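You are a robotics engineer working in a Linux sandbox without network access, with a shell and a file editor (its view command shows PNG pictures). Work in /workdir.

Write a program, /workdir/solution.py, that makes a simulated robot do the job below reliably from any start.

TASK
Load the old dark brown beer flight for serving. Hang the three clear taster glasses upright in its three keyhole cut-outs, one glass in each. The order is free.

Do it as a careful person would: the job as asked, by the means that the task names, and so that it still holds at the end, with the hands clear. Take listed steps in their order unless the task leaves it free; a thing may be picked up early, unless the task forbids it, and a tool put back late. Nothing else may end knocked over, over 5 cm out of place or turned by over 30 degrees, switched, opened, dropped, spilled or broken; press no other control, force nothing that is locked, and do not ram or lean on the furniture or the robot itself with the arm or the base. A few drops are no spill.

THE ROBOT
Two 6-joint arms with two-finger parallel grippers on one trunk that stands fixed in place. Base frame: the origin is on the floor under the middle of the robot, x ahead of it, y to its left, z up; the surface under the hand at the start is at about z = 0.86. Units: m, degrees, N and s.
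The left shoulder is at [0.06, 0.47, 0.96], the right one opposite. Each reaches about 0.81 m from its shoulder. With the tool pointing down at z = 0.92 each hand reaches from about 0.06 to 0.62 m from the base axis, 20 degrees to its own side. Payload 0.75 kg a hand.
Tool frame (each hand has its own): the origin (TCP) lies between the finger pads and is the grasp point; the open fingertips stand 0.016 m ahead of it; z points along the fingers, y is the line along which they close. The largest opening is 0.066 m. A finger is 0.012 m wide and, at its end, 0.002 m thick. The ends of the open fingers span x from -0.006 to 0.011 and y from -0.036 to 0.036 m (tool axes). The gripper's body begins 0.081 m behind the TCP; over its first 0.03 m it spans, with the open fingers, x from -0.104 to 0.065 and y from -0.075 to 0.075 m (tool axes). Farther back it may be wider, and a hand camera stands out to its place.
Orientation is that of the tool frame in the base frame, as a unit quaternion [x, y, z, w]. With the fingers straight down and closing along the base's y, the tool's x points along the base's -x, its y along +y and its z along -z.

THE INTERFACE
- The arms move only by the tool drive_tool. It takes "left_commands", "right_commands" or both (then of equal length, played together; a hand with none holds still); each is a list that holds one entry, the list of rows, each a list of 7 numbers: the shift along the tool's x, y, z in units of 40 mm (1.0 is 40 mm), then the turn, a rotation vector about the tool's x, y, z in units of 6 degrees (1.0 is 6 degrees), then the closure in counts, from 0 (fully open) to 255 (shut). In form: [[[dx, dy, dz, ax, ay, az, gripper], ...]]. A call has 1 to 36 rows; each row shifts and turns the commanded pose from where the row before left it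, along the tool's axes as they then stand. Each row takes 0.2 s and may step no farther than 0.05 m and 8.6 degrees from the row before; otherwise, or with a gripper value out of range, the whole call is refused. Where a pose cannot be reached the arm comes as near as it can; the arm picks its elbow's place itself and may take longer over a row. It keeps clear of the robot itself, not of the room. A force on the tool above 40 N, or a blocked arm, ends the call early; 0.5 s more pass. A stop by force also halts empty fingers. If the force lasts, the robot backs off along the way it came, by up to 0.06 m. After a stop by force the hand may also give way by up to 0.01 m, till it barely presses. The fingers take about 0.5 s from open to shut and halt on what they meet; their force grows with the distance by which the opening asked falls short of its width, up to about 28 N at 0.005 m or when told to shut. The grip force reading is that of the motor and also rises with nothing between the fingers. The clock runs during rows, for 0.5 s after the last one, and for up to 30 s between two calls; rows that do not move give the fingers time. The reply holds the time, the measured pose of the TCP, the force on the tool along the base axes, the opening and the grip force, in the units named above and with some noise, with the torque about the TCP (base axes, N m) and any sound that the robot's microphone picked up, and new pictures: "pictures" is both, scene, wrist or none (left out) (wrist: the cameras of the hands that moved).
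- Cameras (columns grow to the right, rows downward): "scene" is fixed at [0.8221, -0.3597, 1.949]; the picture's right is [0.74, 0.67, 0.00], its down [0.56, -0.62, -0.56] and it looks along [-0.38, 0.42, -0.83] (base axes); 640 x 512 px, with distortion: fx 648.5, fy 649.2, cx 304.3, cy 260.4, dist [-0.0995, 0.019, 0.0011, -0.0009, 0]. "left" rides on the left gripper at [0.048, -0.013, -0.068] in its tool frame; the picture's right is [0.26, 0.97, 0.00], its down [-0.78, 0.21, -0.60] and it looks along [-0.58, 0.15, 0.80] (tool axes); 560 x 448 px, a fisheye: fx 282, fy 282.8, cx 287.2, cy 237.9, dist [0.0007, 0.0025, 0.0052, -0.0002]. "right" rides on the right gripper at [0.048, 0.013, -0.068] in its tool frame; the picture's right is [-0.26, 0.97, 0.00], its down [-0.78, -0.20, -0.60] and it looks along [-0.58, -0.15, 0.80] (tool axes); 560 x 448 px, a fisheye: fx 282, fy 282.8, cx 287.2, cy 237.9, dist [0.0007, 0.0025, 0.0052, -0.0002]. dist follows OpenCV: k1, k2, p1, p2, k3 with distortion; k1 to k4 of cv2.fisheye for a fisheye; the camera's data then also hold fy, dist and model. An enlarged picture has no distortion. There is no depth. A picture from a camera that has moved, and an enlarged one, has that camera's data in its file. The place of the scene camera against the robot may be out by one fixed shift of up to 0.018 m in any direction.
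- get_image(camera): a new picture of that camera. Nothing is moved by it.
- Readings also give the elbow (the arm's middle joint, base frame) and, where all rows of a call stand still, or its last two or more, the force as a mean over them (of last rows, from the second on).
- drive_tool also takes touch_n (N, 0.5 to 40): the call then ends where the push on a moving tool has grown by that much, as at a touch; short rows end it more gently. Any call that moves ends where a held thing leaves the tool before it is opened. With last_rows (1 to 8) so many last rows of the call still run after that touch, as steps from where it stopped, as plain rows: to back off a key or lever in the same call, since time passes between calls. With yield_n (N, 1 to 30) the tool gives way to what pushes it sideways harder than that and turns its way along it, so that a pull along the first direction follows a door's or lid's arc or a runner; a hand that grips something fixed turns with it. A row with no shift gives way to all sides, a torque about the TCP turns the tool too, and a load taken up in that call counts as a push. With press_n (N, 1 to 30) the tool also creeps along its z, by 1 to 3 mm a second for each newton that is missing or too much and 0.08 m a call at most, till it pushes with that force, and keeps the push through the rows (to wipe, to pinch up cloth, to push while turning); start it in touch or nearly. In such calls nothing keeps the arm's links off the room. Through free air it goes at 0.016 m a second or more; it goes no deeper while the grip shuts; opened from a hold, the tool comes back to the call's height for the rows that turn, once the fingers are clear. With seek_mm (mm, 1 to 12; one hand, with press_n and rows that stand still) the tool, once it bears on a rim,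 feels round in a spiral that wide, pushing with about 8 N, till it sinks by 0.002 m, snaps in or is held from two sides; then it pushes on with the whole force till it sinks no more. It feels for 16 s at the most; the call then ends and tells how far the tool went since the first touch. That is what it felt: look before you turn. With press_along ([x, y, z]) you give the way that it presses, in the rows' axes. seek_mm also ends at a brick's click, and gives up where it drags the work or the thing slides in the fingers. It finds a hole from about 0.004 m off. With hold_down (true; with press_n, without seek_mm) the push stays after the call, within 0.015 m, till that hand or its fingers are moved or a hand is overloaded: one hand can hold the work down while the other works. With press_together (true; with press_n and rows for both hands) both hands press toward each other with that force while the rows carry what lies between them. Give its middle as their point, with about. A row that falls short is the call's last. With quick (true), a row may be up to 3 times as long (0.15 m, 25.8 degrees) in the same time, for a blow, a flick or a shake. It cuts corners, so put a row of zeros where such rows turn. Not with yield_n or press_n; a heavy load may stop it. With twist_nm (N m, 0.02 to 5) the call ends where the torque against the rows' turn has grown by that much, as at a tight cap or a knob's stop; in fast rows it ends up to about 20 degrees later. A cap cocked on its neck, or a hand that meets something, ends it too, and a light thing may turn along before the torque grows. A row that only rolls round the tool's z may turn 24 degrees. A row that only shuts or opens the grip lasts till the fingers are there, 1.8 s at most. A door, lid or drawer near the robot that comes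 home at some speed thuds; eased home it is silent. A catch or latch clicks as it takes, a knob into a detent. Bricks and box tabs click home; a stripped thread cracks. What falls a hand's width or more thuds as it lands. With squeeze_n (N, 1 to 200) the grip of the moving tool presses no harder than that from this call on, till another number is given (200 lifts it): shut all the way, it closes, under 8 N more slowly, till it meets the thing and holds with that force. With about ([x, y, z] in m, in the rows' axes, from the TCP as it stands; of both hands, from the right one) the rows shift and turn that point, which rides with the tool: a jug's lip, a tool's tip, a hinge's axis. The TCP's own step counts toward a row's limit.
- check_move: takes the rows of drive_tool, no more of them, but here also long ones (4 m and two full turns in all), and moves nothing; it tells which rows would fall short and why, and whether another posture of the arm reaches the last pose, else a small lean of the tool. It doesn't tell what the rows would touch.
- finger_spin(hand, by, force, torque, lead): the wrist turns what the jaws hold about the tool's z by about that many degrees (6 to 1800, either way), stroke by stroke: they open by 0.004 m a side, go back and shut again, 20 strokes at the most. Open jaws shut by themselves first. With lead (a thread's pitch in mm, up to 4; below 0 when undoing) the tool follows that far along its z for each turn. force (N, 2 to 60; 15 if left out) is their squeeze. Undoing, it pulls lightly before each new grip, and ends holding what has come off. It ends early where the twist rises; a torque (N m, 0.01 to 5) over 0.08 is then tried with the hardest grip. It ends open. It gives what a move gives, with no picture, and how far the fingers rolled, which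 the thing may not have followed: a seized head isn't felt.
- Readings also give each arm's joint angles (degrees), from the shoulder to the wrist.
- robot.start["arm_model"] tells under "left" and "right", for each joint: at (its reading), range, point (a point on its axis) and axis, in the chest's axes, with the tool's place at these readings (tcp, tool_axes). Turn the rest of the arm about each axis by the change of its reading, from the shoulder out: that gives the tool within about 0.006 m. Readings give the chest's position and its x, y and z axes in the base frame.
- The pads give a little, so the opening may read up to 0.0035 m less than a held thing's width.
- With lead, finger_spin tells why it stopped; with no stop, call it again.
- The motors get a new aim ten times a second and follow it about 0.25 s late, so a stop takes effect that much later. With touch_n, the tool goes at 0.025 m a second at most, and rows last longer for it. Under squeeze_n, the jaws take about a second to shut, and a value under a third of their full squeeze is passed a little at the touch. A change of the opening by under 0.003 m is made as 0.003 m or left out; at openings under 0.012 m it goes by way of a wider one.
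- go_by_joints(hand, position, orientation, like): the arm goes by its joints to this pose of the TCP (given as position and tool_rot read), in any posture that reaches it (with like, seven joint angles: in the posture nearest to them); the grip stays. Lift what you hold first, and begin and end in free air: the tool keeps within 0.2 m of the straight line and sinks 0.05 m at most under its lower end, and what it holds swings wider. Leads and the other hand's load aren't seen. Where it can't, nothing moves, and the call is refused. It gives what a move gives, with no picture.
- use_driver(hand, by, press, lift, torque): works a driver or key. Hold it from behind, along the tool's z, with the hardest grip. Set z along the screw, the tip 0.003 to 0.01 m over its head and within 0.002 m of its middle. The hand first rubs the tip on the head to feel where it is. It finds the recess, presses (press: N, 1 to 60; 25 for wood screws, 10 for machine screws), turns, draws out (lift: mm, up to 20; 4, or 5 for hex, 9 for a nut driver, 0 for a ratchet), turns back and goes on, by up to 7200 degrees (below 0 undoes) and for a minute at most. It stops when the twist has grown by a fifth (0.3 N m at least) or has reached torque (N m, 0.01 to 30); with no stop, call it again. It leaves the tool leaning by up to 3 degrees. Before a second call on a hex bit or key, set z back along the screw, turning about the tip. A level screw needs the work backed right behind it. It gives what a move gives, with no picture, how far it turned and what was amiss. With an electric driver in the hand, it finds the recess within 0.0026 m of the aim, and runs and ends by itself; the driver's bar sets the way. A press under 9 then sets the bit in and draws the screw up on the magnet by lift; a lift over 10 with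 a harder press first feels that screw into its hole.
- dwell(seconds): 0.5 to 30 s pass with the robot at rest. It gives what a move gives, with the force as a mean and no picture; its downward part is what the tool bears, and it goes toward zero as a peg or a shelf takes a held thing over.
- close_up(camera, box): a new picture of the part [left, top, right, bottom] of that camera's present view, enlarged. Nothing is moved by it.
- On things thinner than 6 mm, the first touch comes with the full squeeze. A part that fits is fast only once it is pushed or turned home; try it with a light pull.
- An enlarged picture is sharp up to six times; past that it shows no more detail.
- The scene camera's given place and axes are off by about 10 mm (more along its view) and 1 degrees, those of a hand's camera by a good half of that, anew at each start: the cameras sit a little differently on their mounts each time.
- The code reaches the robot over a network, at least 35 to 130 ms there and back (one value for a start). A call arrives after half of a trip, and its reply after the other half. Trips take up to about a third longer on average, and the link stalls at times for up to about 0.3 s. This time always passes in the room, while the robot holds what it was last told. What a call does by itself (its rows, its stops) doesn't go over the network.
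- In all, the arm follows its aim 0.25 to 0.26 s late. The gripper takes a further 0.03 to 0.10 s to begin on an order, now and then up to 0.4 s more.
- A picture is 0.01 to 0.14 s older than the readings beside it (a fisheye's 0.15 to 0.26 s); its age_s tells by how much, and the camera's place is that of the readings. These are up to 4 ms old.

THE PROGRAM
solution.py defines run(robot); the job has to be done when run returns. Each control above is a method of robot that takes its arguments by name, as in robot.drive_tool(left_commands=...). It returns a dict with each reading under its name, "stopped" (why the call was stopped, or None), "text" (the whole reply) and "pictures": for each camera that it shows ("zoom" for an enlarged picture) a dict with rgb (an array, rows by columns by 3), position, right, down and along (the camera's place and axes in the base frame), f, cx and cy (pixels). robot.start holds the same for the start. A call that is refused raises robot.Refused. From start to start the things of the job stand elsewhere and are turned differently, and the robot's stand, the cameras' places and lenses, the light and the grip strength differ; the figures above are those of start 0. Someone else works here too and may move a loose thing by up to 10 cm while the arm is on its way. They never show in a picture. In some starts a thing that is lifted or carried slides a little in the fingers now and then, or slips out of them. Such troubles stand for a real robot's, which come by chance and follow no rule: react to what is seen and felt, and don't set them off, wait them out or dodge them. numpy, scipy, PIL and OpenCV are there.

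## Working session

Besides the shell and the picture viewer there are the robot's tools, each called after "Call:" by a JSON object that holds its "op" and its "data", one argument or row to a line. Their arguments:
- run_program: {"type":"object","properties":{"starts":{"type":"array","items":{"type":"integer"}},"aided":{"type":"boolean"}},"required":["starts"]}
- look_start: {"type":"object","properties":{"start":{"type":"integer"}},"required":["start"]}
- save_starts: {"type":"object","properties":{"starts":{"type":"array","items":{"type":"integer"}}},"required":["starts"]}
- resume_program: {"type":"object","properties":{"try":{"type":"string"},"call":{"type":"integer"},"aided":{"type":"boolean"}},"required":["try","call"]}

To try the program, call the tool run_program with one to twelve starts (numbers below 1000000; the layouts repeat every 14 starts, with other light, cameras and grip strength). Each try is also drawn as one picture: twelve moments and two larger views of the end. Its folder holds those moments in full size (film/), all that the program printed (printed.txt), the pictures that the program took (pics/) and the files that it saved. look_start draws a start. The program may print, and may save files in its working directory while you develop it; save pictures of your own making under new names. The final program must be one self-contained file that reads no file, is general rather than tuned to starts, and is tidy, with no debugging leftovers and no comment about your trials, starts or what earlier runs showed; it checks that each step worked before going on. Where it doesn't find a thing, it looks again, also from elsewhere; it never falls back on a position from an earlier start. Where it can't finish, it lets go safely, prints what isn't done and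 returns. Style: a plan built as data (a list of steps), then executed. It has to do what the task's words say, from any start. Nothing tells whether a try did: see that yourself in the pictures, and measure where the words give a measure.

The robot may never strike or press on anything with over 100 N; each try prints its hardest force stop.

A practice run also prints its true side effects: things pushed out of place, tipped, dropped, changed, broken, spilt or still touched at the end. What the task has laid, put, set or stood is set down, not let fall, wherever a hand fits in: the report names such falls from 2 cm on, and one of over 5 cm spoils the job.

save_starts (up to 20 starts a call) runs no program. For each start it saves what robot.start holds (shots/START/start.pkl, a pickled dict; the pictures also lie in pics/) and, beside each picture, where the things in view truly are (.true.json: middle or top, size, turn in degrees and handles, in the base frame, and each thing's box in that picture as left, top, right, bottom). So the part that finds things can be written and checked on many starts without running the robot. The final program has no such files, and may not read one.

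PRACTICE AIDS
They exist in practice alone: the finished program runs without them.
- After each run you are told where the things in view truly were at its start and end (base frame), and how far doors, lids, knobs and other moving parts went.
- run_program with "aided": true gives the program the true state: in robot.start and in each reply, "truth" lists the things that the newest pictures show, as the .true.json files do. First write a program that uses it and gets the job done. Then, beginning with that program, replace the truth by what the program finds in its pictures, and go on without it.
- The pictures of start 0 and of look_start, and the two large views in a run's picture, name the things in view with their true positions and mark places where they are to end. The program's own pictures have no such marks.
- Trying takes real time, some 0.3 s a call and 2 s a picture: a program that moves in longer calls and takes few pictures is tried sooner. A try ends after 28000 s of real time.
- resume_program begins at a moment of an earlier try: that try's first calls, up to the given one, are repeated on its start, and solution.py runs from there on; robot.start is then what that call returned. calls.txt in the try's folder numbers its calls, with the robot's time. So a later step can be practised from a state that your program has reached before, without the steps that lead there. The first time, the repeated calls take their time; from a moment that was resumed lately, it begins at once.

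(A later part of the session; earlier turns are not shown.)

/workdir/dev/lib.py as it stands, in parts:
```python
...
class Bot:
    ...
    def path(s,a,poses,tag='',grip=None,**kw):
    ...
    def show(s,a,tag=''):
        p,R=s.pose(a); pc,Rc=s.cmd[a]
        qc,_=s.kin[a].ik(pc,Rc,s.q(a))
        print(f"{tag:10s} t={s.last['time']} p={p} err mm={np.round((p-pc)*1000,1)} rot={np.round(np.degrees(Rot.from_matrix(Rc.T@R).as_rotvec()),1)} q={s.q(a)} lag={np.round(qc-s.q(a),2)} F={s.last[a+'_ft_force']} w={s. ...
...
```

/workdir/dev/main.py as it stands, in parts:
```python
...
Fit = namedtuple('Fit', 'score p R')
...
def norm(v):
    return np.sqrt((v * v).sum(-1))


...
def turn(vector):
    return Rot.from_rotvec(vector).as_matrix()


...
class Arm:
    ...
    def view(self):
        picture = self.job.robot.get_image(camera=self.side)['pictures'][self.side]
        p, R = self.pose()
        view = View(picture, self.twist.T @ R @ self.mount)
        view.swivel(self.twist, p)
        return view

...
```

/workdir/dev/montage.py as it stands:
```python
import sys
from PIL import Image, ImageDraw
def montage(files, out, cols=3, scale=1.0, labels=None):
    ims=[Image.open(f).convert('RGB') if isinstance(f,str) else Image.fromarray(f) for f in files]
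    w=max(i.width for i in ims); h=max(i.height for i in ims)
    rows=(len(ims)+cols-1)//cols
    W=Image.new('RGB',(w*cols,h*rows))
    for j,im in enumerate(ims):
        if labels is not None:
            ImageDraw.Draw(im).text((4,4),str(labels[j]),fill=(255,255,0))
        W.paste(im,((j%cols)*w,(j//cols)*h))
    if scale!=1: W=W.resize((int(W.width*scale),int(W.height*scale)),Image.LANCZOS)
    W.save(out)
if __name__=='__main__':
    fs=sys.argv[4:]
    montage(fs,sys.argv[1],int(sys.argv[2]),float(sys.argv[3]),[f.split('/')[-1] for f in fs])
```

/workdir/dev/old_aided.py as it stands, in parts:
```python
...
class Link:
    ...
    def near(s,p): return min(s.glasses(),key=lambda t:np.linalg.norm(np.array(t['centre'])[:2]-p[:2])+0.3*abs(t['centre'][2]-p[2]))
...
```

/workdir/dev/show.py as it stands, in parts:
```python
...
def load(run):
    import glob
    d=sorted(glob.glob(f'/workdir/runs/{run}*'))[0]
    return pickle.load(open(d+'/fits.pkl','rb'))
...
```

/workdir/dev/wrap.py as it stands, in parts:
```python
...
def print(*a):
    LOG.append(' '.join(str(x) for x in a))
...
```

View /tmp/m2.png

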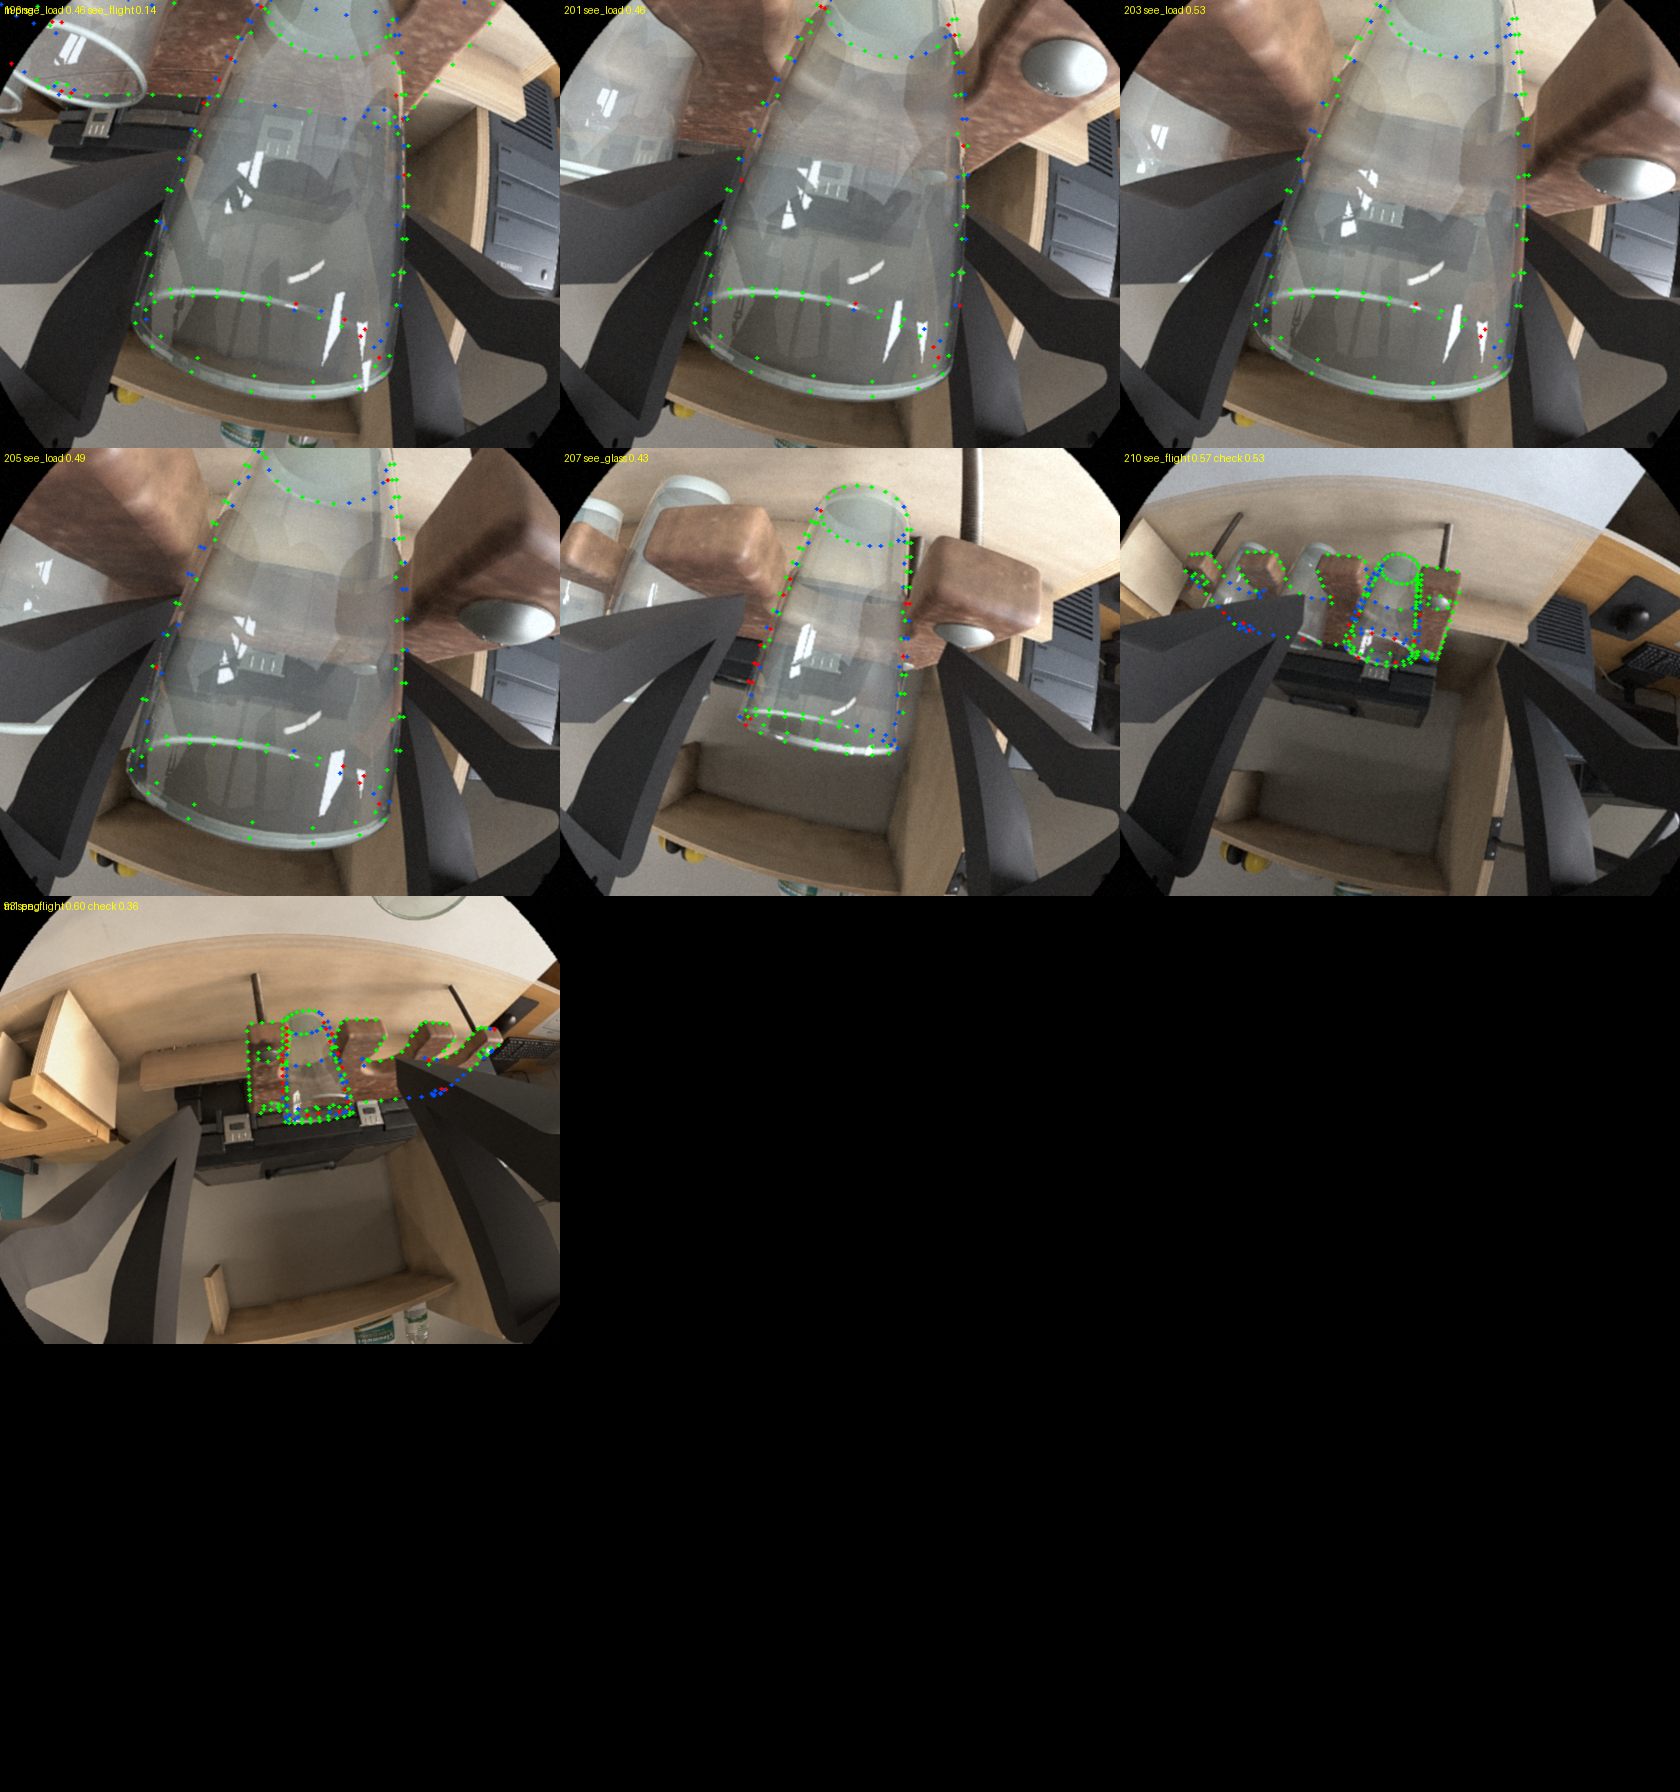

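```bash
cd /workdir && f(){ awk -v a=$2 -v b=$3 'match($0,/#[0-9]+/){n=substr($0,RSTART+1,RLENGTH-1)+0} n>=a&&n<=b' runs/$1/log.txt | sed 's/ t=[0-9.]*//; s/rGlass//' | cut -c1-160; echo; }; f 017_start16 164 173; f 017_start18 35 46; f 017_start18 111 122; f 017_start14 50 60
```

```text
  #165 take/see_glass  s=0.38 d=[ 2.4 -1.  -6.3] tilt=[-2.6  1.3] E=[-14.5  17.7  -9.8] true=[0.329, -0.188, 0.913] 0
     move right calls=1 miss=[-0.2  0.2 -0.7] w=0.0661 J=[-125.4, 33.7, 143.6] F=[2.8, -3.0, 7.1]
  #167 take/see_glass  s=0.31 d=[ 17.4   8.6 -15.7] tilt=[-0.2  4.8] E=[  2.7  30.7 -26.3] true=[0.329, -0.188, 0.913] 0
     move right calls=5 miss=[-0.8  0.1 -0.6] w=0.0661 J=[-134.2, 30.8, 146.7] F=[2.5, 9.0, -9.7]
  #173 take/see_glass  s=0.29 d=[-3.3  3.8 -0.4] tilt=[ 3.  -0.8] E=[ -0.9  26.3 -24.6] true=[0.332, -0.181, 0.913] 0
#173 Looking again, because the glass is not where it was.

  #35 take/see_glass  s=0.43 d=[-3.3  2.2 -0.7] tilt=[-1.5 -1.4] E=[25.4 15.3  9.5] true=[0.482, 0.034, 0.913] 0
     move left calls=3 miss=[-0.3 -0.4 -0. ] w=0.0659 J=[125.8, 27.5, -140.1] F=[1.0, -2.8, -8.1]
  #39 take/see_glass  s=0.37 d=[-4.3 -0.2 -0.3] tilt=[ 0.8 -1.2] E=[22.2 14.2  9.4] true=[0.482, 0.034, 0.913] 0
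     move left calls=1 miss=[ 1.  -0.6 -1.5] w=0.0659 J=[121.5, 24.3, -134.6] F=[-10.6, 10.4, 3.2]
  #41 take/see_glass  s=0.43 d=[-0.5 -8.3 -1.3] tilt=[1.7 1.4] E=[18.1 12.5  8.4] true=[0.487, 0.029, 0.913] 3
     move left calls=1 miss=[ 0.2 -0.1 -1.2] w=0.0659 J=[120.9, 24.2, -132.8] F=[-11.0, 9.3, 1.9]
  #43 take/see_glass  s=0.42 d=[-0.1 -1.1 -0.5] tilt=[-0.9  0.4] E=[17.8 12.4  7.8] true=[0.486, 0.028, 0.913] 1
     move left calls=3 miss=[-0.5  0.2 -1.1] w=0.0659 J=[123.9, 24.6, -135.3] F=[13.2, -12.1, -6.2]

  #115 take/see_glass  s=0.44 d=[ 0.1 -0.2  0.4] tilt=[-0.5 -2.5] E=[17.1  5.1  8.3] true=[0.424, -0.151, 0.913] 0
     move left calls=1 miss=[-1.  -0.6 -1.4] w=0.0659 J=[45.6, 30.4, -55.9] F=[-16.9, 20.1, 1.2]
  #117 take/see_glass  s=0.44 d=[-4.4 -4.6 -2.8] tilt=[0.8 0. ] E=[12.5  7.1  6.1] true=[0.425, -0.157, 0.913] 0
     move left calls=6 miss=[-0.7  0.6 -1.1] w=0.0659 J=[44.8, 29.8, -54.9] F=[13.2, -14.7, -4.4]

  #50 take/see_glass  s=0.40 d=[-3.9  0.5  2.3] tilt=[ 0.8 -0.5] E=[18.1  4.5  4.4] true=[0.399, 0.006, 0.913] 0
     move left calls=4 miss=[ 0.  -0.3  0. ] w=0.066 J=[-92.5, 26.2, 108.2] F=[-1.8, 2.9, -5.7]
  #55 take/see_glass  s=0.41 d=[-2.5  0.1 -1.6] tilt=[ 1.6 -0.2] E=[16.9  4.6  3.2] true=[0.399, 0.006, 0.913] 0
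     move left calls=1 miss=[-0.7  0.4 -1. ] w=0.066 J=[-87.7, 24.4, 102.3] F=[-8.6, 11.8, 2.0]
  #57 take/see_glass  s=0.44 d=[ 1.2 -3.7 -2.2] tilt=[-0.4  0.6] E=[13.4  4.5  1.4] true=[0.403, 0.003, 0.913] 0
     move left calls=1 miss=[ 0.3 -0.9  0.4] w=0.066 J=[-89.4, 24.9, 103.9] F=[-5.5, 13.1, 2.4]
  #59 take/see_glass  s=0.47 d=[0.2 0.  0.1] tilt=[-0.5  0.3] E=[13.3  4.7  1.4] true=[0.403, 0.003, 0.913] 0
```

```bash
cd /workdir && python dev/show.py 017_start16 165 167 173; cp /tmp/m.png /tmp/m1.png; python dev/show.py 017_start18 39 41 115; cp /tmp/m.png /tmp/m2.png;  python dev/show.py 017_start14 55 57 59; python dev/montage.py /tmp/m3.png 1 1 /tmp/m1.png /tmp/m2.png /tmp/m.png
```

```text
(no output)
```

View /tmp/m3.png

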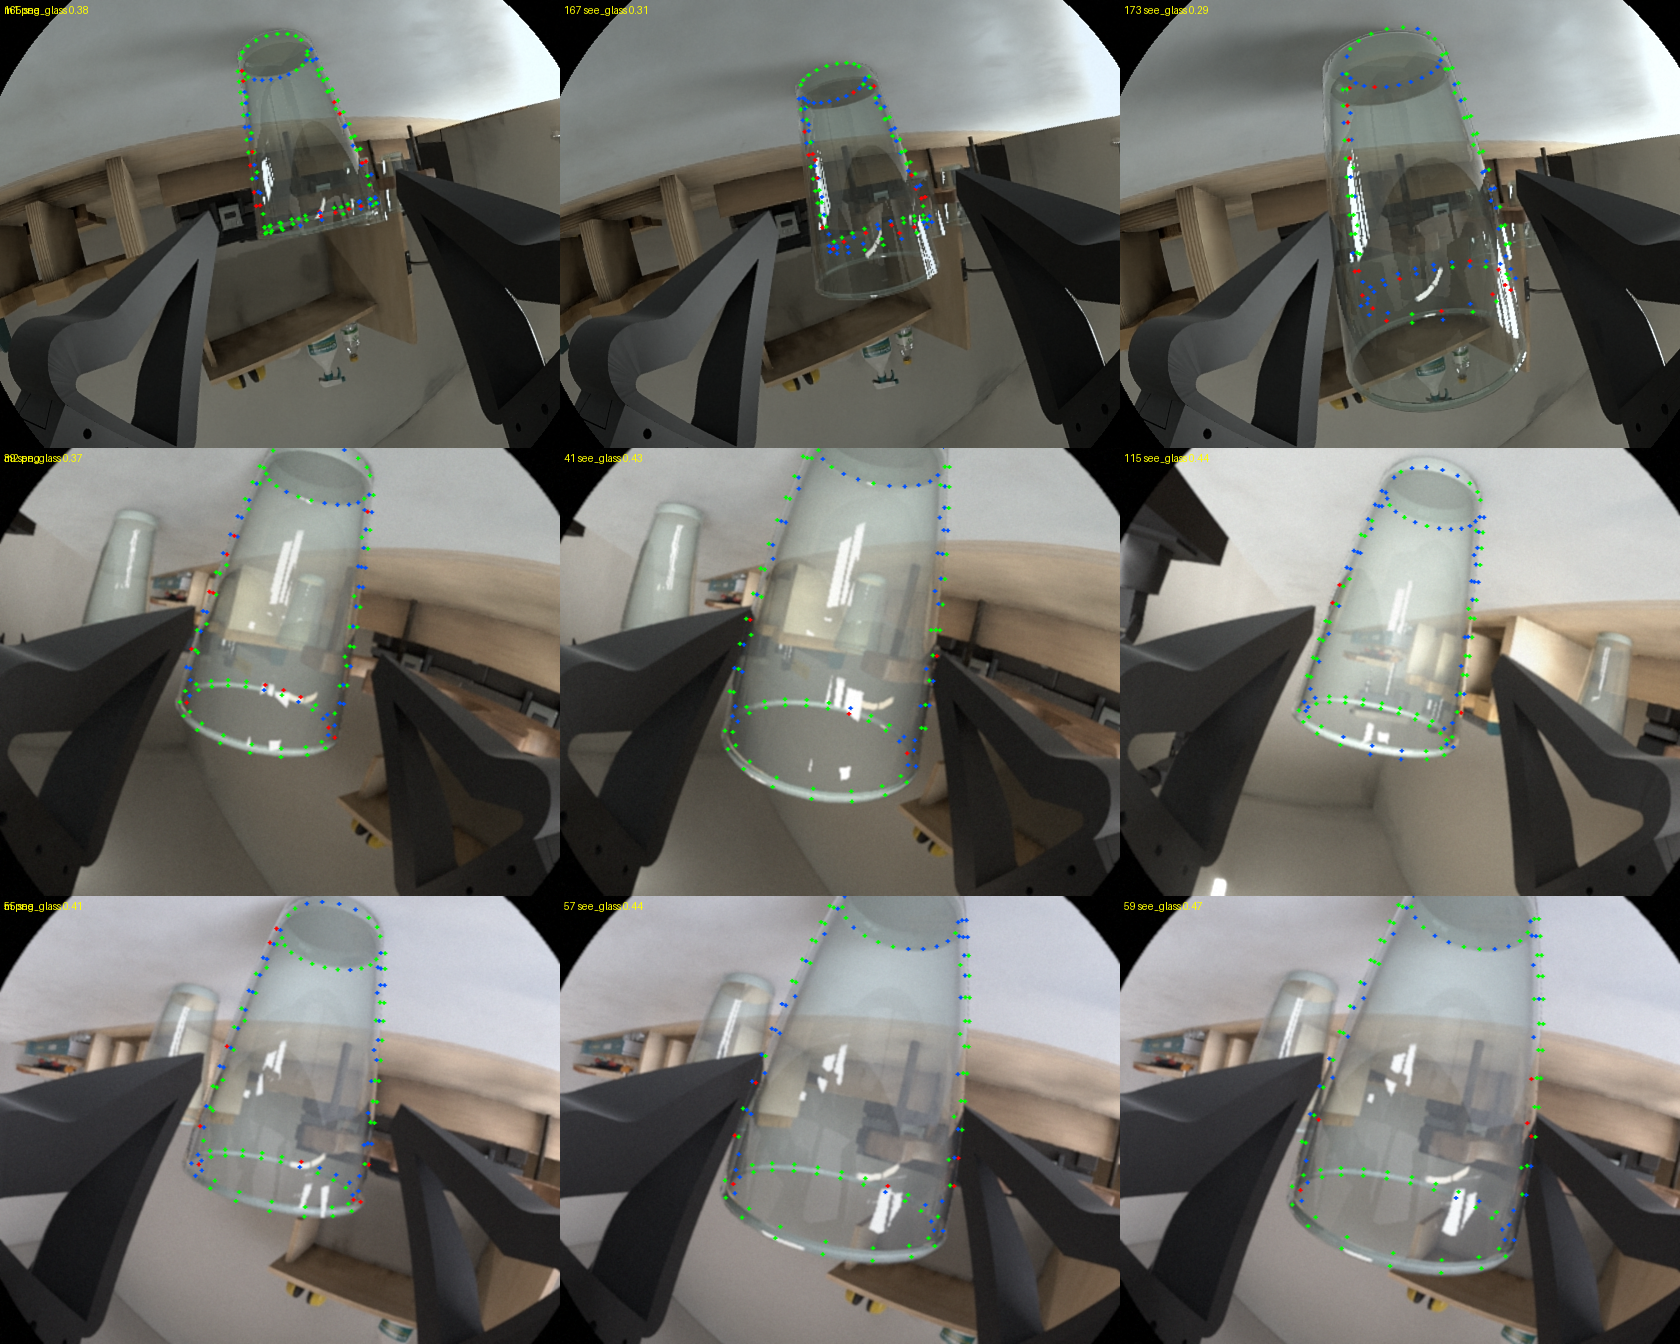

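```bash
cd /workdir && cat > dev/near.py <<'EOF'
"""collect the near-glass looks; list jumps of the error between successive looks"""
import sys,glob,pickle; sys.path.insert(0,'/workdir/dev')
import numpy as np
np.set_printoptions(precision=1,suppress=True,linewidth=200)
S=[]
for d in sorted(sum((glob.glob(f'runs/{p}*/fits.pkl') for p in sys.argv[1:]),[])):
    F=pickle.load(open(d,'rb')); seq=[]
    for f in F:
        if f['who']=='see_glass' and f['up'] in('fetch','take','approach','grip'):
            if f['up']=='fetch': seq=[]; S.append(seq)
            c=f['fit'][1]+0.0525*f['fit'][2][:,2]; T=[t for t in f['truth'] if t['name']=='taster glass']
            if not T or f['p'][2]>0.89: continue
            t=min(T,key=lambda t:np.linalg.norm(t['centre']-(f['p']+[0,0,0.05])))
            f['true']=np.array(t['centre']); f['E']=c-t['centre']; f['run']=d.split('/')[1]; del f['truth']
            seq.append(f)
pickle.dump(S,open('/tmp/near.pkl','wb'))
n=0
for seq in S:
    for a,b in zip(seq,seq[1:]):
        n+=1; j=np.linalg.norm(b['E']-a['E'])
        if j>0.011 or b['fit'][0]<0.36: print(b['run'],b['n'],'%.2f %.2f'%(a['fit'][0],b['fit'][0]),a['E']*1000,b['E']*1000,'moved %.0f'%(np.linalg.norm(a['true']-b['true'])*1000),a['up'])
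print(n)
EOF
python dev/near.py 012 013 015 017; python dev/show.py 017_start16 165 167 173 g
```

```text
012_start11 83 0.64 0.62 [13.5  4.5 -6.8] [ 45.  -24.6  -6. ] moved 40 fetch
012_start11 85 0.62 0.34 [ 45.  -24.6  -6. ] [ 70.2 -91.2 -14. ] moved 41 take
012_start11 165 0.52 0.51 [ 9.2 36.8  6.4] [-5.2 36.3 -4. ] moved 0 take
012_start4 29 0.71 0.64 [-5.6 -0.9 -9.6] [ 2.9  7.1 -7.8] moved 0 fetch
012_start4 31 0.64 0.38 [ 2.9  7.1 -7.8] [-57.4  45.   -0.5] moved 84 take
012_start4 33 0.38 0.31 [-57.4  45.   -0.5] [-53.2  43.4  -6.8] moved 0 take
012_start4 35 0.31 0.21 [-53.2  43.4  -6.8] [-37.8  53.7  16. ] moved 0 take
012_start4 52 0.61 0.46 [ 2.8  2.9 -9.6] [14.3  7.9 -7. ] moved 0 take
012_start4 114 0.63 0.62 [  0.7   7.9 -12.7] [  8.9  16.7 -11.8] moved 0 take
012_start5 89 0.60 0.58 [ 3.7 -7.4 -7.2] [ 12.9 -12.9  -3.1] moved 0 take
012_start6 172 0.41 0.53 [11.6  9.8  1.2] [-2.6 16.7  2.7] moved 0 take
012_start7 29 0.59 0.57 [ 6.9 -6.  -2.8] [2.4 4.3 0.3] moved 62 fetch
012_start8 87 0.58 0.50 [13.1  6.1 -8.8] [17.3  0.9  0.7] moved 0 take
013_start0 93 0.70 0.63 [ 7.9  3.7 -6.3] [17.6  2.4 -0.5] moved 0 take
013_start11 92 0.51 0.54 [ 6.9 22.8 -5. ] [-12.4  21.9 -17.4] moved 0 take
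013_start12 28 0.69 0.11 [ 1.6 -6.  -0.7] [92.1 57.  10.6] moved 90 fetch
013_start12 110 0.74 0.52 [ -6.2 -16.2   4.1] [-16.9 -19.4  -0.8] moved 0 take
013_start13 198 0.73 0.62 [ 0.8 -5.7 -6.3] [  2.  -18.2 -12.6] moved 0 take
013_start2 88 0.59 0.54 [-1.4 13.3 -0.2] [-12.   18.9  -5.8] moved 0 take
013_start2 138 0.66 0.52 [ 2.2 -5.   0.7] [-2.1  5.8 -0.7] moved 76 fetch
013_start3 28 0.55 0.23 [ 4.7 -3.5 -4.8] [-56.1  -4.2  23.8] moved 82 fetch
013_start6 91 0.54 0.49 [ 0.1 -4.6 -1.6] [ 6.2 13.9 -0.1] moved 61 fetch
015_start1002 163 0.37 0.28 [13.6 -2.   2.3] [18.3 -6.3 -4.2] moved 0 take
015_start1002 179 0.52 0.42 [ -3.6  -1.7 -11.4] [ -7.4 -10.9  -6.5] moved 0 take
017_start14 29 0.50 0.34 [ 8.3  2.2 -8.8] [ 8.4 10.5 -6.8] moved 61 fetch
017_start14 125 0.47 0.47 [ 8.5  4.1 -7.4] [18.   9.1 -0.9] moved 0 take
017_start14 198 0.44 0.34 [14.7  0.4 -4.9] [16.   4.6 -1.1] moved 0 take
017_start16 88 0.68 0.22 [ 2.   6.9 -1.8] [48.7 40.1 -0. ] moved 80 fetch
017_start16 163 0.71 0.58 [-4.5 13.5 -1.9] [-15.2  17.1  -5.3] moved 0 take
017_start16 167 0.38 0.31 [-14.5  17.7  -9.8] [  2.7  30.7 -26.3] moved 0 take
017_start16 173 0.31 0.29 [  2.7  30.7 -26.3] [ -0.9  26.3 -24.6] moved 8 take
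017_start16 192 0.44 0.41 [ -8.5   4.9 -15. ] [ -6.   22.1 -24.6] moved 0 take
017_start16 194 0.41 0.61 [ -6.   22.1 -24.6] [-12.3   1.4  -9.4] moved 0 take
017_start18 31 0.46 0.48 [15.1  4.4  1.4] [29.7 12.3  6.5] moved 0 take
017_start18 103 0.40 0.35 [ 9.1 -2.5  2.3] [17.9  1.7  5.6] moved 0 take
017_start18 106 0.35 0.35 [17.9  1.7  5.6] [20.   4.5  6.9] moved 0 take
017_start19 29 0.68 0.56 [ 2.2 -2.7 -1.4] [26.3 -4.4 -3. ] moved 77 fetch
017_start19 49 0.46 0.32 [ 3.3  0.  -0.7] [-0.8  3.5  7.7] moved 0 take
621
```

View /tmp/m.png

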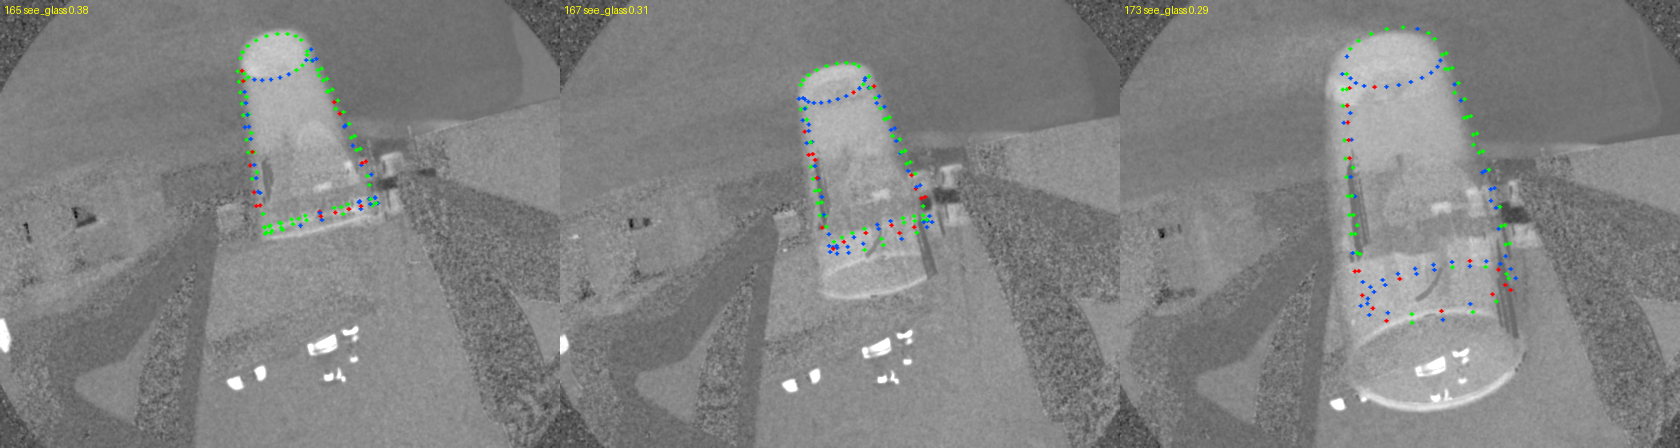

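```bash
cd /workdir && cat > dev/near2.py <<'EOF'
import sys,pickle,time; sys.path.insert(0,'/workdir/dev')
import numpy as np, main as M, show, cv2
from multiprocessing import Pool
cv2.setNumThreads(1)
np.set_printoptions(precision=2,suppress=True,linewidth=200)
S=pickle.load(open('/tmp/near.pkl','rb'))
H=[]
for seq in S:
    for a,b in zip(seq,seq[1:]):
        if np.linalg.norm(b['true']-seq[0]['true'])<0.01 and (b['fit'][0]<0.43 or np.linalg.norm(b['E']-a['E'])>0.011): H.append(b)
G=(12,8,5,3,2)
RUNS=[(s,g) for s in (0.4,0.7,1,2) for g in range(4)]
def one(f):
    v=show.view(f); out=[]
    for s,g in RUNS:
        gaps=G[g:] if g<3 else (3,3,2)
        gaps=np.round(np.interp(np.linspace(0,len(gaps)-1,5),range(len(gaps)),gaps)).astype(int).tolist()
        fit=v.fit(M.NEAR_GLASS,f['p'],f['R'],f['doubt'],gaps,(s,))
        out.append(np.r_[fit.score,fit.p+0.0525*fit.R[:,2]-f['true']])
    return np.array(out)
if __name__=='__main__':
    print(len(H)); t=time.time()
    with Pool(2) as P: R=np.array(P.map(one,H))
    pickle.dump((R,[(f['run'],f['n'],f['fit'][0],f['E']) for f in H]),open('/tmp/near2.pkl','wb'))
    best=R[:,:,0].max(1); old=np.array([f['fit'][0] for f in H])
    print(time.time()-t,'old miss',(best-old>0.03).sum(),(best-old).mean())
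    for i,r in enumerate(RUNS): print(r,'miss',(best-R[:,i,0]>0.03).sum(),'%.3f'%(best-R[:,i,0]).mean())
    for f,r,b in zip(H,R,best):
        if b-f['fit'][0]>0.03: print(f['run'],f['n'],'%.2f'%f['fit'][0],f['E']*1000,'->','%.2f'%b,r[r[:,0].argmax(),1:]*1000,r[:,0])
EOF
OMP_NUM_THREADS=1 OPENBLAS_NUM_THREADS=1 python dev/near2.py
```

```text
109
96.8366768360138 old miss 46 0.03313583682436462
(0.4, 0) miss 91 0.094
(0.4, 1) miss 92 0.077
(0.4, 2) miss 76 0.054
(0.4, 3) miss 61 0.046
(0.7, 0) miss 87 0.073
(0.7, 1) miss 70 0.050
(0.7, 2) miss 37 0.031
(0.7, 3) miss 19 0.023
(1, 0) miss 72 0.057
(1, 1) miss 62 0.041
(1, 2) miss 16 0.020
(1, 3) miss 8 0.015
(2, 0) miss 49 0.043
(2, 1) miss 21 0.022
(2, 2) miss 4 0.004
(2, 3) miss 1 0.002
012_start11 42 0.42 [ 7.73 -3.96  4.18] -> 0.46 [ 7.06 -4.33  4.07] [0.36 0.36 0.41 0.45 0.37 0.38 0.43 0.45 0.38 0.42 0.45 0.46 0.43 0.45 0.46 0.46]
012_start11 165 0.51 [-5.17 36.31 -4.  ] -> 0.55 [-8.87 35.67 -3.43] [0.25 0.27 0.3  0.31 0.3  0.34 0.46 0.48 0.36 0.44 0.5  0.53 0.54 0.55 0.55 0.55]
012_start11 167 0.36 [-9.86 37.57 -7.9 ] -> 0.42 [-14.9   37.14  -7.31] [0.3  0.33 0.39 0.39 0.33 0.39 0.41 0.41 0.35 0.39 0.42 0.42 0.38 0.42 0.42 0.42]
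012_start5 93 0.39 [ 16.12 -11.76   3.29] -> 0.49 [ 11.73 -13.96   1.35] [0.33 0.47 0.48 0.48 0.36 0.48 0.48 0.48 0.38 0.48 0.49 0.49 0.22 0.48 0.49 0.49]
012_start6 33 0.39 [-6.75 -5.57 -5.1 ] -> 0.42 [-7.39 -5.39 -4.73] [0.34 0.35 0.36 0.37 0.35 0.37 0.39 0.41 0.37 0.37 0.4  0.42 0.36 0.4  0.42 0.42]
012_start6 107 0.39 [-5.97 -5.26 -7.03] -> 0.43 [-4.13 -5.45 -6.56] [0.34 0.37 0.38 0.38 0.38 0.38 0.39 0.4  0.38 0.38 0.42 0.42 0.37 0.4  0.43 0.43]
012_start6 170 0.41 [11.61  9.79  1.2 ] -> 0.53 [ 6.33 10.5   3.35] [0.27 0.3  0.35 0.36 0.29 0.36 0.43 0.48 0.36 0.37 0.47 0.5  0.42 0.45 0.51 0.53]
012_start7 92 0.38 [ 2.23 -8.23 -0.93] -> 0.45 [ 1.22 -6.9  -1.18] [0.35 0.38 0.41 0.41 0.37 0.42 0.43 0.44 0.37 0.42 0.43 0.45 0.35 0.43 0.45 0.45]
012_start8 152 0.37 [14.8  -1.56  1.33] -> 0.43 [12.94 -0.46  1.88] [0.31 0.34 0.38 0.4  0.35 0.37 0.4  0.41 0.38 0.38 0.4  0.42 0.38 0.4  0.42 0.43]
013_start0 237 0.41 [ 0.03 16.44 -4.8 ] -> 0.45 [-3.69 15.44 -0.93] [0.3  0.32 0.38 0.38 0.37 0.37 0.42 0.42 0.41 0.43 0.43 0.44 0.41 0.4  0.45 0.45]
013_start0 239 0.38 [-4.02 15.22 -3.66] -> 0.44 [-6.45 14.15 -3.87] [0.29 0.31 0.32 0.33 0.33 0.33 0.35 0.34 0.35 0.35 0.41 0.35 0.43 0.43 0.44 0.44]
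013_start0 283 0.42 [ 5.46 16.06 -0.84] -> 0.47 [-0.7  14.64 -0.33] [0.4  0.4  0.41 0.4  0.41 0.43 0.43 0.43 0.42 0.41 0.45 0.45 0.44 0.45 0.47 0.47]
013_start0 285 0.40 [-3.25 15.56 -3.68] -> 0.46 [-5.59 12.84 -0.27] [0.23 0.28 0.4  0.41 0.29 0.4  0.43 0.43 0.4  0.43 0.44 0.45 0.39 0.4  0.46 0.46]
013_start0 287 0.40 [-5.91 14.63 -3.89] -> 0.44 [-7.89 13.21 -3.91] [0.29 0.3  0.32 0.36 0.3  0.38 0.4  0.41 0.35 0.4  0.42 0.43 0.27 0.44 0.44 0.44]
013_start11 34 0.36 [20.13 -6.63  5.32] -> 0.43 [17.87 -7.87  5.29] [0.17 0.41 0.42 0.42 0.3  0.43 0.42 0.42 0.36 0.42 0.42 0.43 0.23 0.3  0.43 0.43]
013_start11 43 0.38 [ 8.85 -3.9   3.99] -> 0.45 [ 7.35 -4.36  3.16] [0.34 0.33 0.38 0.38 0.37 0.36 0.39 0.39 0.37 0.37 0.42 0.45 0.39 0.43 0.45 0.45]
013_start11 92 0.54 [-12.44  21.95 -17.43] -> 0.58 [-16.16  21.7  -16.83] [0.35 0.33 0.36 0.33 0.38 0.4  0.46 0.51 0.43 0.52 0.54 0.53 0.52 0.57 0.58 0.58]
013_start11 96 0.39 [-20.18  23.74 -13.31] -> 0.45 [-22.64  22.73 -13.32] [0.33 0.37 0.39 0.4  0.37 0.42 0.43 0.42 0.39 0.4  0.44 0.44 0.42 0.44 0.45 0.45]
013_start11 100 0.39 [-18.22  22.82  -6.33] -> 0.45 [-17.6   22.77  -5.57] [0.29 0.32 0.36 0.39 0.35 0.37 0.4  0.42 0.37 0.38 0.41 0.43 0.38 0.44 0.44 0.45]
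013_start12 110 0.52 [-16.94 -19.45  -0.75] -> 0.63 [-18.34 -17.22   0.2 ] [0.43 0.51 0.55 0.54 0.44 0.5  0.54 0.6  0.49 0.5  0.58 0.62 0.53 0.54 0.63 0.63]
013_start12 167 0.40 [ 4.9   3.72 -0.04] -> 0.44 [4.33 3.09 0.47] [0.4  0.4  0.41 0.42 0.27 0.43 0.43 0.43 0.25 0.43 0.44 0.44 0.29 0.35 0.44 0.44]
013_start3 48 0.42 [11.23  6.19 -1.76] -> 0.48 [ 9.64  6.92 -1.63] [0.37 0.4  0.44 0.44 0.37 0.42 0.46 0.46 0.36 0.44 0.46 0.46 0.4  0.45 0.48 0.47]
013_start6 33 0.36 [-4.95 -4.39 -8.1 ] -> 0.46 [-7.5  -4.07 -8.15] [0.33 0.35 0.4  0.4  0.36 0.39 0.42 0.45 0.37 0.41 0.45 0.46 0.35 0.44 0.46 0.46]
013_start6 109 0.39 [-8.73 26.08 -3.29] -> 0.47 [-9.69 26.51 -0.9 ] [0.38 0.38 0.39 0.4  0.37 0.37 0.41 0.44 0.39 0.36 0.44 0.45 0.42 0.39 0.46 0.47]
013_start9 146 0.40 [ 7.15 -8.27  0.27] -> 0.44 [ 5.18 -7.13  0.28] [0.39 0.4  0.41 0.42 0.4  0.41 0.43 0.43 0.4  0.42 0.44 0.44 0.42 0.43 0.44 0.44]
015_start1002 101 0.39 [12.15 -3.97  6.52] -> 0.43 [10.71 -3.5   6.2 ] [0.37 0.38 0.39 0.39 0.37 0.39 0.4  0.4  0.35 0.35 0.41 0.42 0.38 0.38 0.43 0.4 ]
015_start1002 163 0.28 [18.29 -6.31 -4.17] -> 0.46 [10.06 -1.59  3.58] [0.26 0.39 0.42 0.42 0.24 0.42 0.43 0.44 0.24 0.44 0.45 0.44 0.29 0.44 0.46 0.45]
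015_start1002 181 0.39 [ -5.65 -17.37  -2.38] -> 0.46 [ -5.87 -15.38   0.1 ] [0.35 0.36 0.38 0.39 0.37 0.37 0.42 0.43 0.37 0.37 0.4  0.44 0.41 0.4  0.4  0.46]
015_start1002 183 0.40 [ -7.07 -10.33  -1.21] -> 0.44 [-7.44 -9.77 -1.27] [0.34 0.36 0.38 0.38 0.39 0.39 0.43 0.42 0.37 0.4  0.44 0.43 0.43 0.44 0.44 0.44]
017_start14 48 0.37 [21.12  4.53  3.1 ] -> 0.44 [19.89  5.49  3.55] [0.36 0.37 0.38 0.41 0.37 0.38 0.42 0.43 0.36 0.39 0.43 0.44 0.34 0.42 0.44 0.44]
017_start14 135 0.43 [13.88  3.78  5.23] -> 0.47 [12.87  3.72  4.99] [0.39 0.34 0.4  0.46 0.4  0.38 0.42 0.47 0.42 0.39 0.47 0.47 0.44 0.47 0.47 0.47]
017_start14 200 0.42 [14.34  4.17 -0.4 ] -> 0.45 [13.15  5.21 -0.84] [0.4  0.4  0.42 0.44 0.41 0.41 0.42 0.45 0.42 0.42 0.44 0.45 0.43 0.43 0.45 0.45]
017_start14 205 0.39 [15.53  3.84 -2.23] -> 0.44 [11.49  4.88 -2.61] [0.39 0.39 0.37 0.42 0.39 0.38 0.4  0.42 0.4  0.39 0.41 0.43 0.38 0.39 0.43 0.44]
017_start15 33 0.40 [ 0.98 -7.77  1.17] -> 0.44 [ 2.88 -7.8   1.85] [0.39 0.38 0.4  0.4  0.39 0.39 0.4  0.41 0.39 0.39 0.41 0.43 0.39 0.41 0.43 0.44]
017_start15 154 0.40 [ 2.49 -5.53 -3.16] -> 0.44 [ 1.07 -4.16 -2.67] [0.39 0.39 0.39 0.4  0.38 0.39 0.41 0.43 0.42 0.42 0.42 0.44 0.34 0.43 0.44 0.44]
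017_start15 156 0.38 [-0.05 -4.53  1.36] -> 0.45 [ 1.16 -5.57  1.23] [0.34 0.35 0.4  0.41 0.35 0.39 0.43 0.43 0.37 0.41 0.44 0.44 0.42 0.45 0.45 0.45]
017_start16 165 0.38 [-14.5   17.66  -9.76] -> 0.48 [-16.91  15.9   -6.4 ] [0.36 0.4  0.43 0.45 0.36 0.42 0.46 0.47 0.38 0.43 0.47 0.47 0.37 0.47 0.48 0.47]
017_start16 167 0.31 [  2.67  30.68 -26.29] -> 0.35 [-17.32  13.9   -9.47] [0.26 0.13 0.25 0.27 0.19 0.26 0.3  0.34 0.25 0.28 0.3  0.35 0.32 0.3  0.31 0.3 ]
017_start17 51 0.42 [9.42 4.19 0.64] -> 0.47 [ 7.83  6.27 -0.3 ] [0.36 0.36 0.4  0.42 0.41 0.41 0.44 0.45 0.43 0.43 0.45 0.45 0.43 0.46 0.47 0.46]
017_start17 110 0.40 [ -4.87   0.89 -11.58] -> 0.44 [ -5.88   0.6  -11.41] [0.33 0.36 0.35 0.35 0.32 0.34 0.35 0.35 0.31 0.34 0.35 0.35 0.26 0.24 0.44 0.44]
017_start18 39 0.37 [22.16 14.24  9.39] -> 0.41 [21.36 15.23  9.13] [0.33 0.34 0.37 0.4  0.37 0.36 0.38 0.41 0.37 0.37 0.39 0.41 0.37 0.4  0.4  0.41]
017_start18 103 0.35 [17.93  1.7   5.61] -> 0.39 [17.65  2.53  6.36] [0.3  0.34 0.35 0.35 0.31 0.35 0.36 0.36 0.33 0.34 0.38 0.37 0.21 0.37 0.39 0.39]
017_start18 106 0.35 [20.    4.49  6.94] -> 0.43 [20.49  2.72  9.53] [0.29 0.3  0.33 0.35 0.32 0.32 0.38 0.4  0.33 0.35 0.38 0.42 0.34 0.35 0.37 0.43]
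017_start18 108 0.37 [17.62  7.14  6.87] -> 0.40 [19.61  5.61  7.44] [0.34 0.32 0.35 0.35 0.35 0.34 0.35 0.36 0.35 0.35 0.36 0.38 0.37 0.37 0.39 0.4 ]
017_start19 49 0.32 [-0.83  3.46  7.71] -> 0.51 [ 3.29 -0.18  0.56] [0.27 0.48 0.49 0.49 0.31 0.49 0.5  0.5  0.31 0.5  0.5  0.5  0.31 0.51 0.51 0.51]
017_start20 207 0.41 [-8.73 -5.26 -8.4 ] -> 0.46 [-7.63 -5.28 -7.99] [0.34 0.37 0.41 0.41 0.39 0.4  0.45 0.44 0.39 0.43 0.45 0.45 0.45 0.46 0.46 0.46]
```

```bash
cd /workdir && cat > dev/bench.py <<'EOF'
import sys,pickle,time,glob; sys.path.insert(0,'/workdir/dev')
import numpy as np, main as M, show, cv2
from main import *
from multiprocessing import Pool
cv2.setNumThreads(1)
np.set_printoptions(precision=2,suppress=True,linewidth=200)
def fit1(self,shape,p,R,doubt,start,finest,spread,seed):
    rng=np.random.default_rng(seed); x=spread*rng.normal(size=(2000,len(doubt)))
    for gap in np.geomspace(start,finest,25).round(1 if finest==1.5 else 0).tolist():
        twist=x@doubt; ps,Rs=p+twist[:,:3],turn(twist[:,3:])@R
        score=self.score(shape,ps,Rs,gap)
        order=np.argsort(0.004/spread**2*(x*x).sum(1)-score)[:36]
        a,b,c=x[rng.choice(order,size=(3,280))]
        x=np.r_[x[order],a+0.6*(b-c)+0.004*gap*rng.normal(size=a.shape)]
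    return Fit(score[order[0]],ps[order[0]],Rs[order[0]])
rng=np.random.default_rng(1); K={}
for d in sorted(sum((glob.glob(f'runs/{p}*/fits.pkl') for p in ('012','013','015','017')),[])):
    for f in pickle.load(open(d,'rb')):
        k=f['who']
        if k=='see_flight':
            k+='/'+f['up']
            if f['up']=='hang' and np.linalg.norm(f['doubt'][:,:3])<0.004: k+='near'
        if k=='see_glass' and f['up']!='take': k+='/'+f['up']
        if k=='inspect': k='check'
        if k=='see_flight/inspect': k='see_flight/check'
        if f['fit'][0]>0.45 or k not in('find_flight','<listcomp>','hangs','find_glasses'):
            L=K.setdefault(k,[]); f['run']=d.split('/')[1]; L.append(f); f.pop('state')
            if len(L)>40: L.sort(key=lambda f:f['fit'][0]); L.pop(rng.integers(15,41))
RUNS=[(2,3),(2,3),(2,5),(2,8),(2,12),(1,3),(1,5),(1,8),(3,3),(3,5)]
def one(f):
    v=show.view(f); finest={'Fingers':1.5,'Glass':3}.get(f['shape'],2)
    return np.array([fit1(v,getattr(M,f['shape'])(),f['p'],f['R'],f['doubt'],g,finest,s,i).score for i,(s,g) in enumerate(RUNS)])
if __name__=='__main__':
    print(RUNS); out={}
    with Pool(2) as P:
        for k,L in K.items():
            if k=='see_glass': continue
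            R=np.array(P.map(one,L)); old=np.array([f['fit'][0] for f in L]); best=np.maximum(R.max(1),old); out[k]=(R,old)
            print(k,len(L),'old',(best-old>0.03).sum(),'%.3f'%(best-old).mean(),'| miss',(best[:,None]-R>0.03).sum(0),'| 4 runs',(best-R[:,:4].max(1)>0.03).sum(),'%.3f'%(best-R[:,:4].max(1)).mean(),flush=True)
    pickle.dump(out,open('/tmp/bench.pkl','wb'))
EOF
OMP_NUM_THREADS=1 OPENBLAS_NUM_THREADS=1 timeout 570 python dev/bench.py
```

```text
[(2, 3), (2, 3), (2, 5), (2, 8), (2, 12), (1, 3), (1, 5), (1, 8), (3, 3), (3, 5)]
find_flight 40 old 14 0.076 | miss [ 0  0  0  0  1 14 14 13  0  0] | 4 runs 0 0.002
calibrate 40 old 0 0.000 | miss [0 0 0 0 0 0 0 0 0 0] | 4 runs 0 0.000
align 12 old 0 0.007 | miss [0 0 0 2 4 0 0 0 0 0] | 4 runs 0 0.000
find_glasses 40 old 26 0.041 | miss [ 0  0  0  0  1 19 22 24  0  0] | 4 runs 0 0.005
see_glass/fetch 40 old 4 0.014 | miss [0 0 0 0 1 0 0 0 0 0] | 4 runs 0 0.000
see_load 40 old 5 0.014 | miss [ 1  0  3  7 11  1  6  8  0  4] | 4 runs 0 0.001
see_flight/hang 40 old 3 0.010 | miss [0 0 0 2 4 0 1 2 0 0] | 4 runs 0 0.000
see_glass/let_go 40 old 2 0.010 | miss [1 1 1 3 7 3 4 6 0 1] | 4 runs 0 0.000
see_flight/check 40 old 0 0.003 | miss [0 0 0 0 0 0 0 0 0 0] | 4 runs 0 0.000
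check 40 old 31 0.076 | miss [ 3  3 10 15 26  1  7 16  3 10] | 4 runs 3 0.006
hangs 40 old 11 0.028 | miss [ 1  2  1  4 17  7  6  8  2  0] | 4 runs 1 0.003
see_flight/calibrate 38 old 4 0.008 | miss [0 0 0 7 9 0 1 3 0 1] | 4 runs 0 0.000
see_flight/hangnear 40 old 6 0.016 | miss [0 0 0 0 1 1 4 6 0 0] | 4 runs 0 0.003
```

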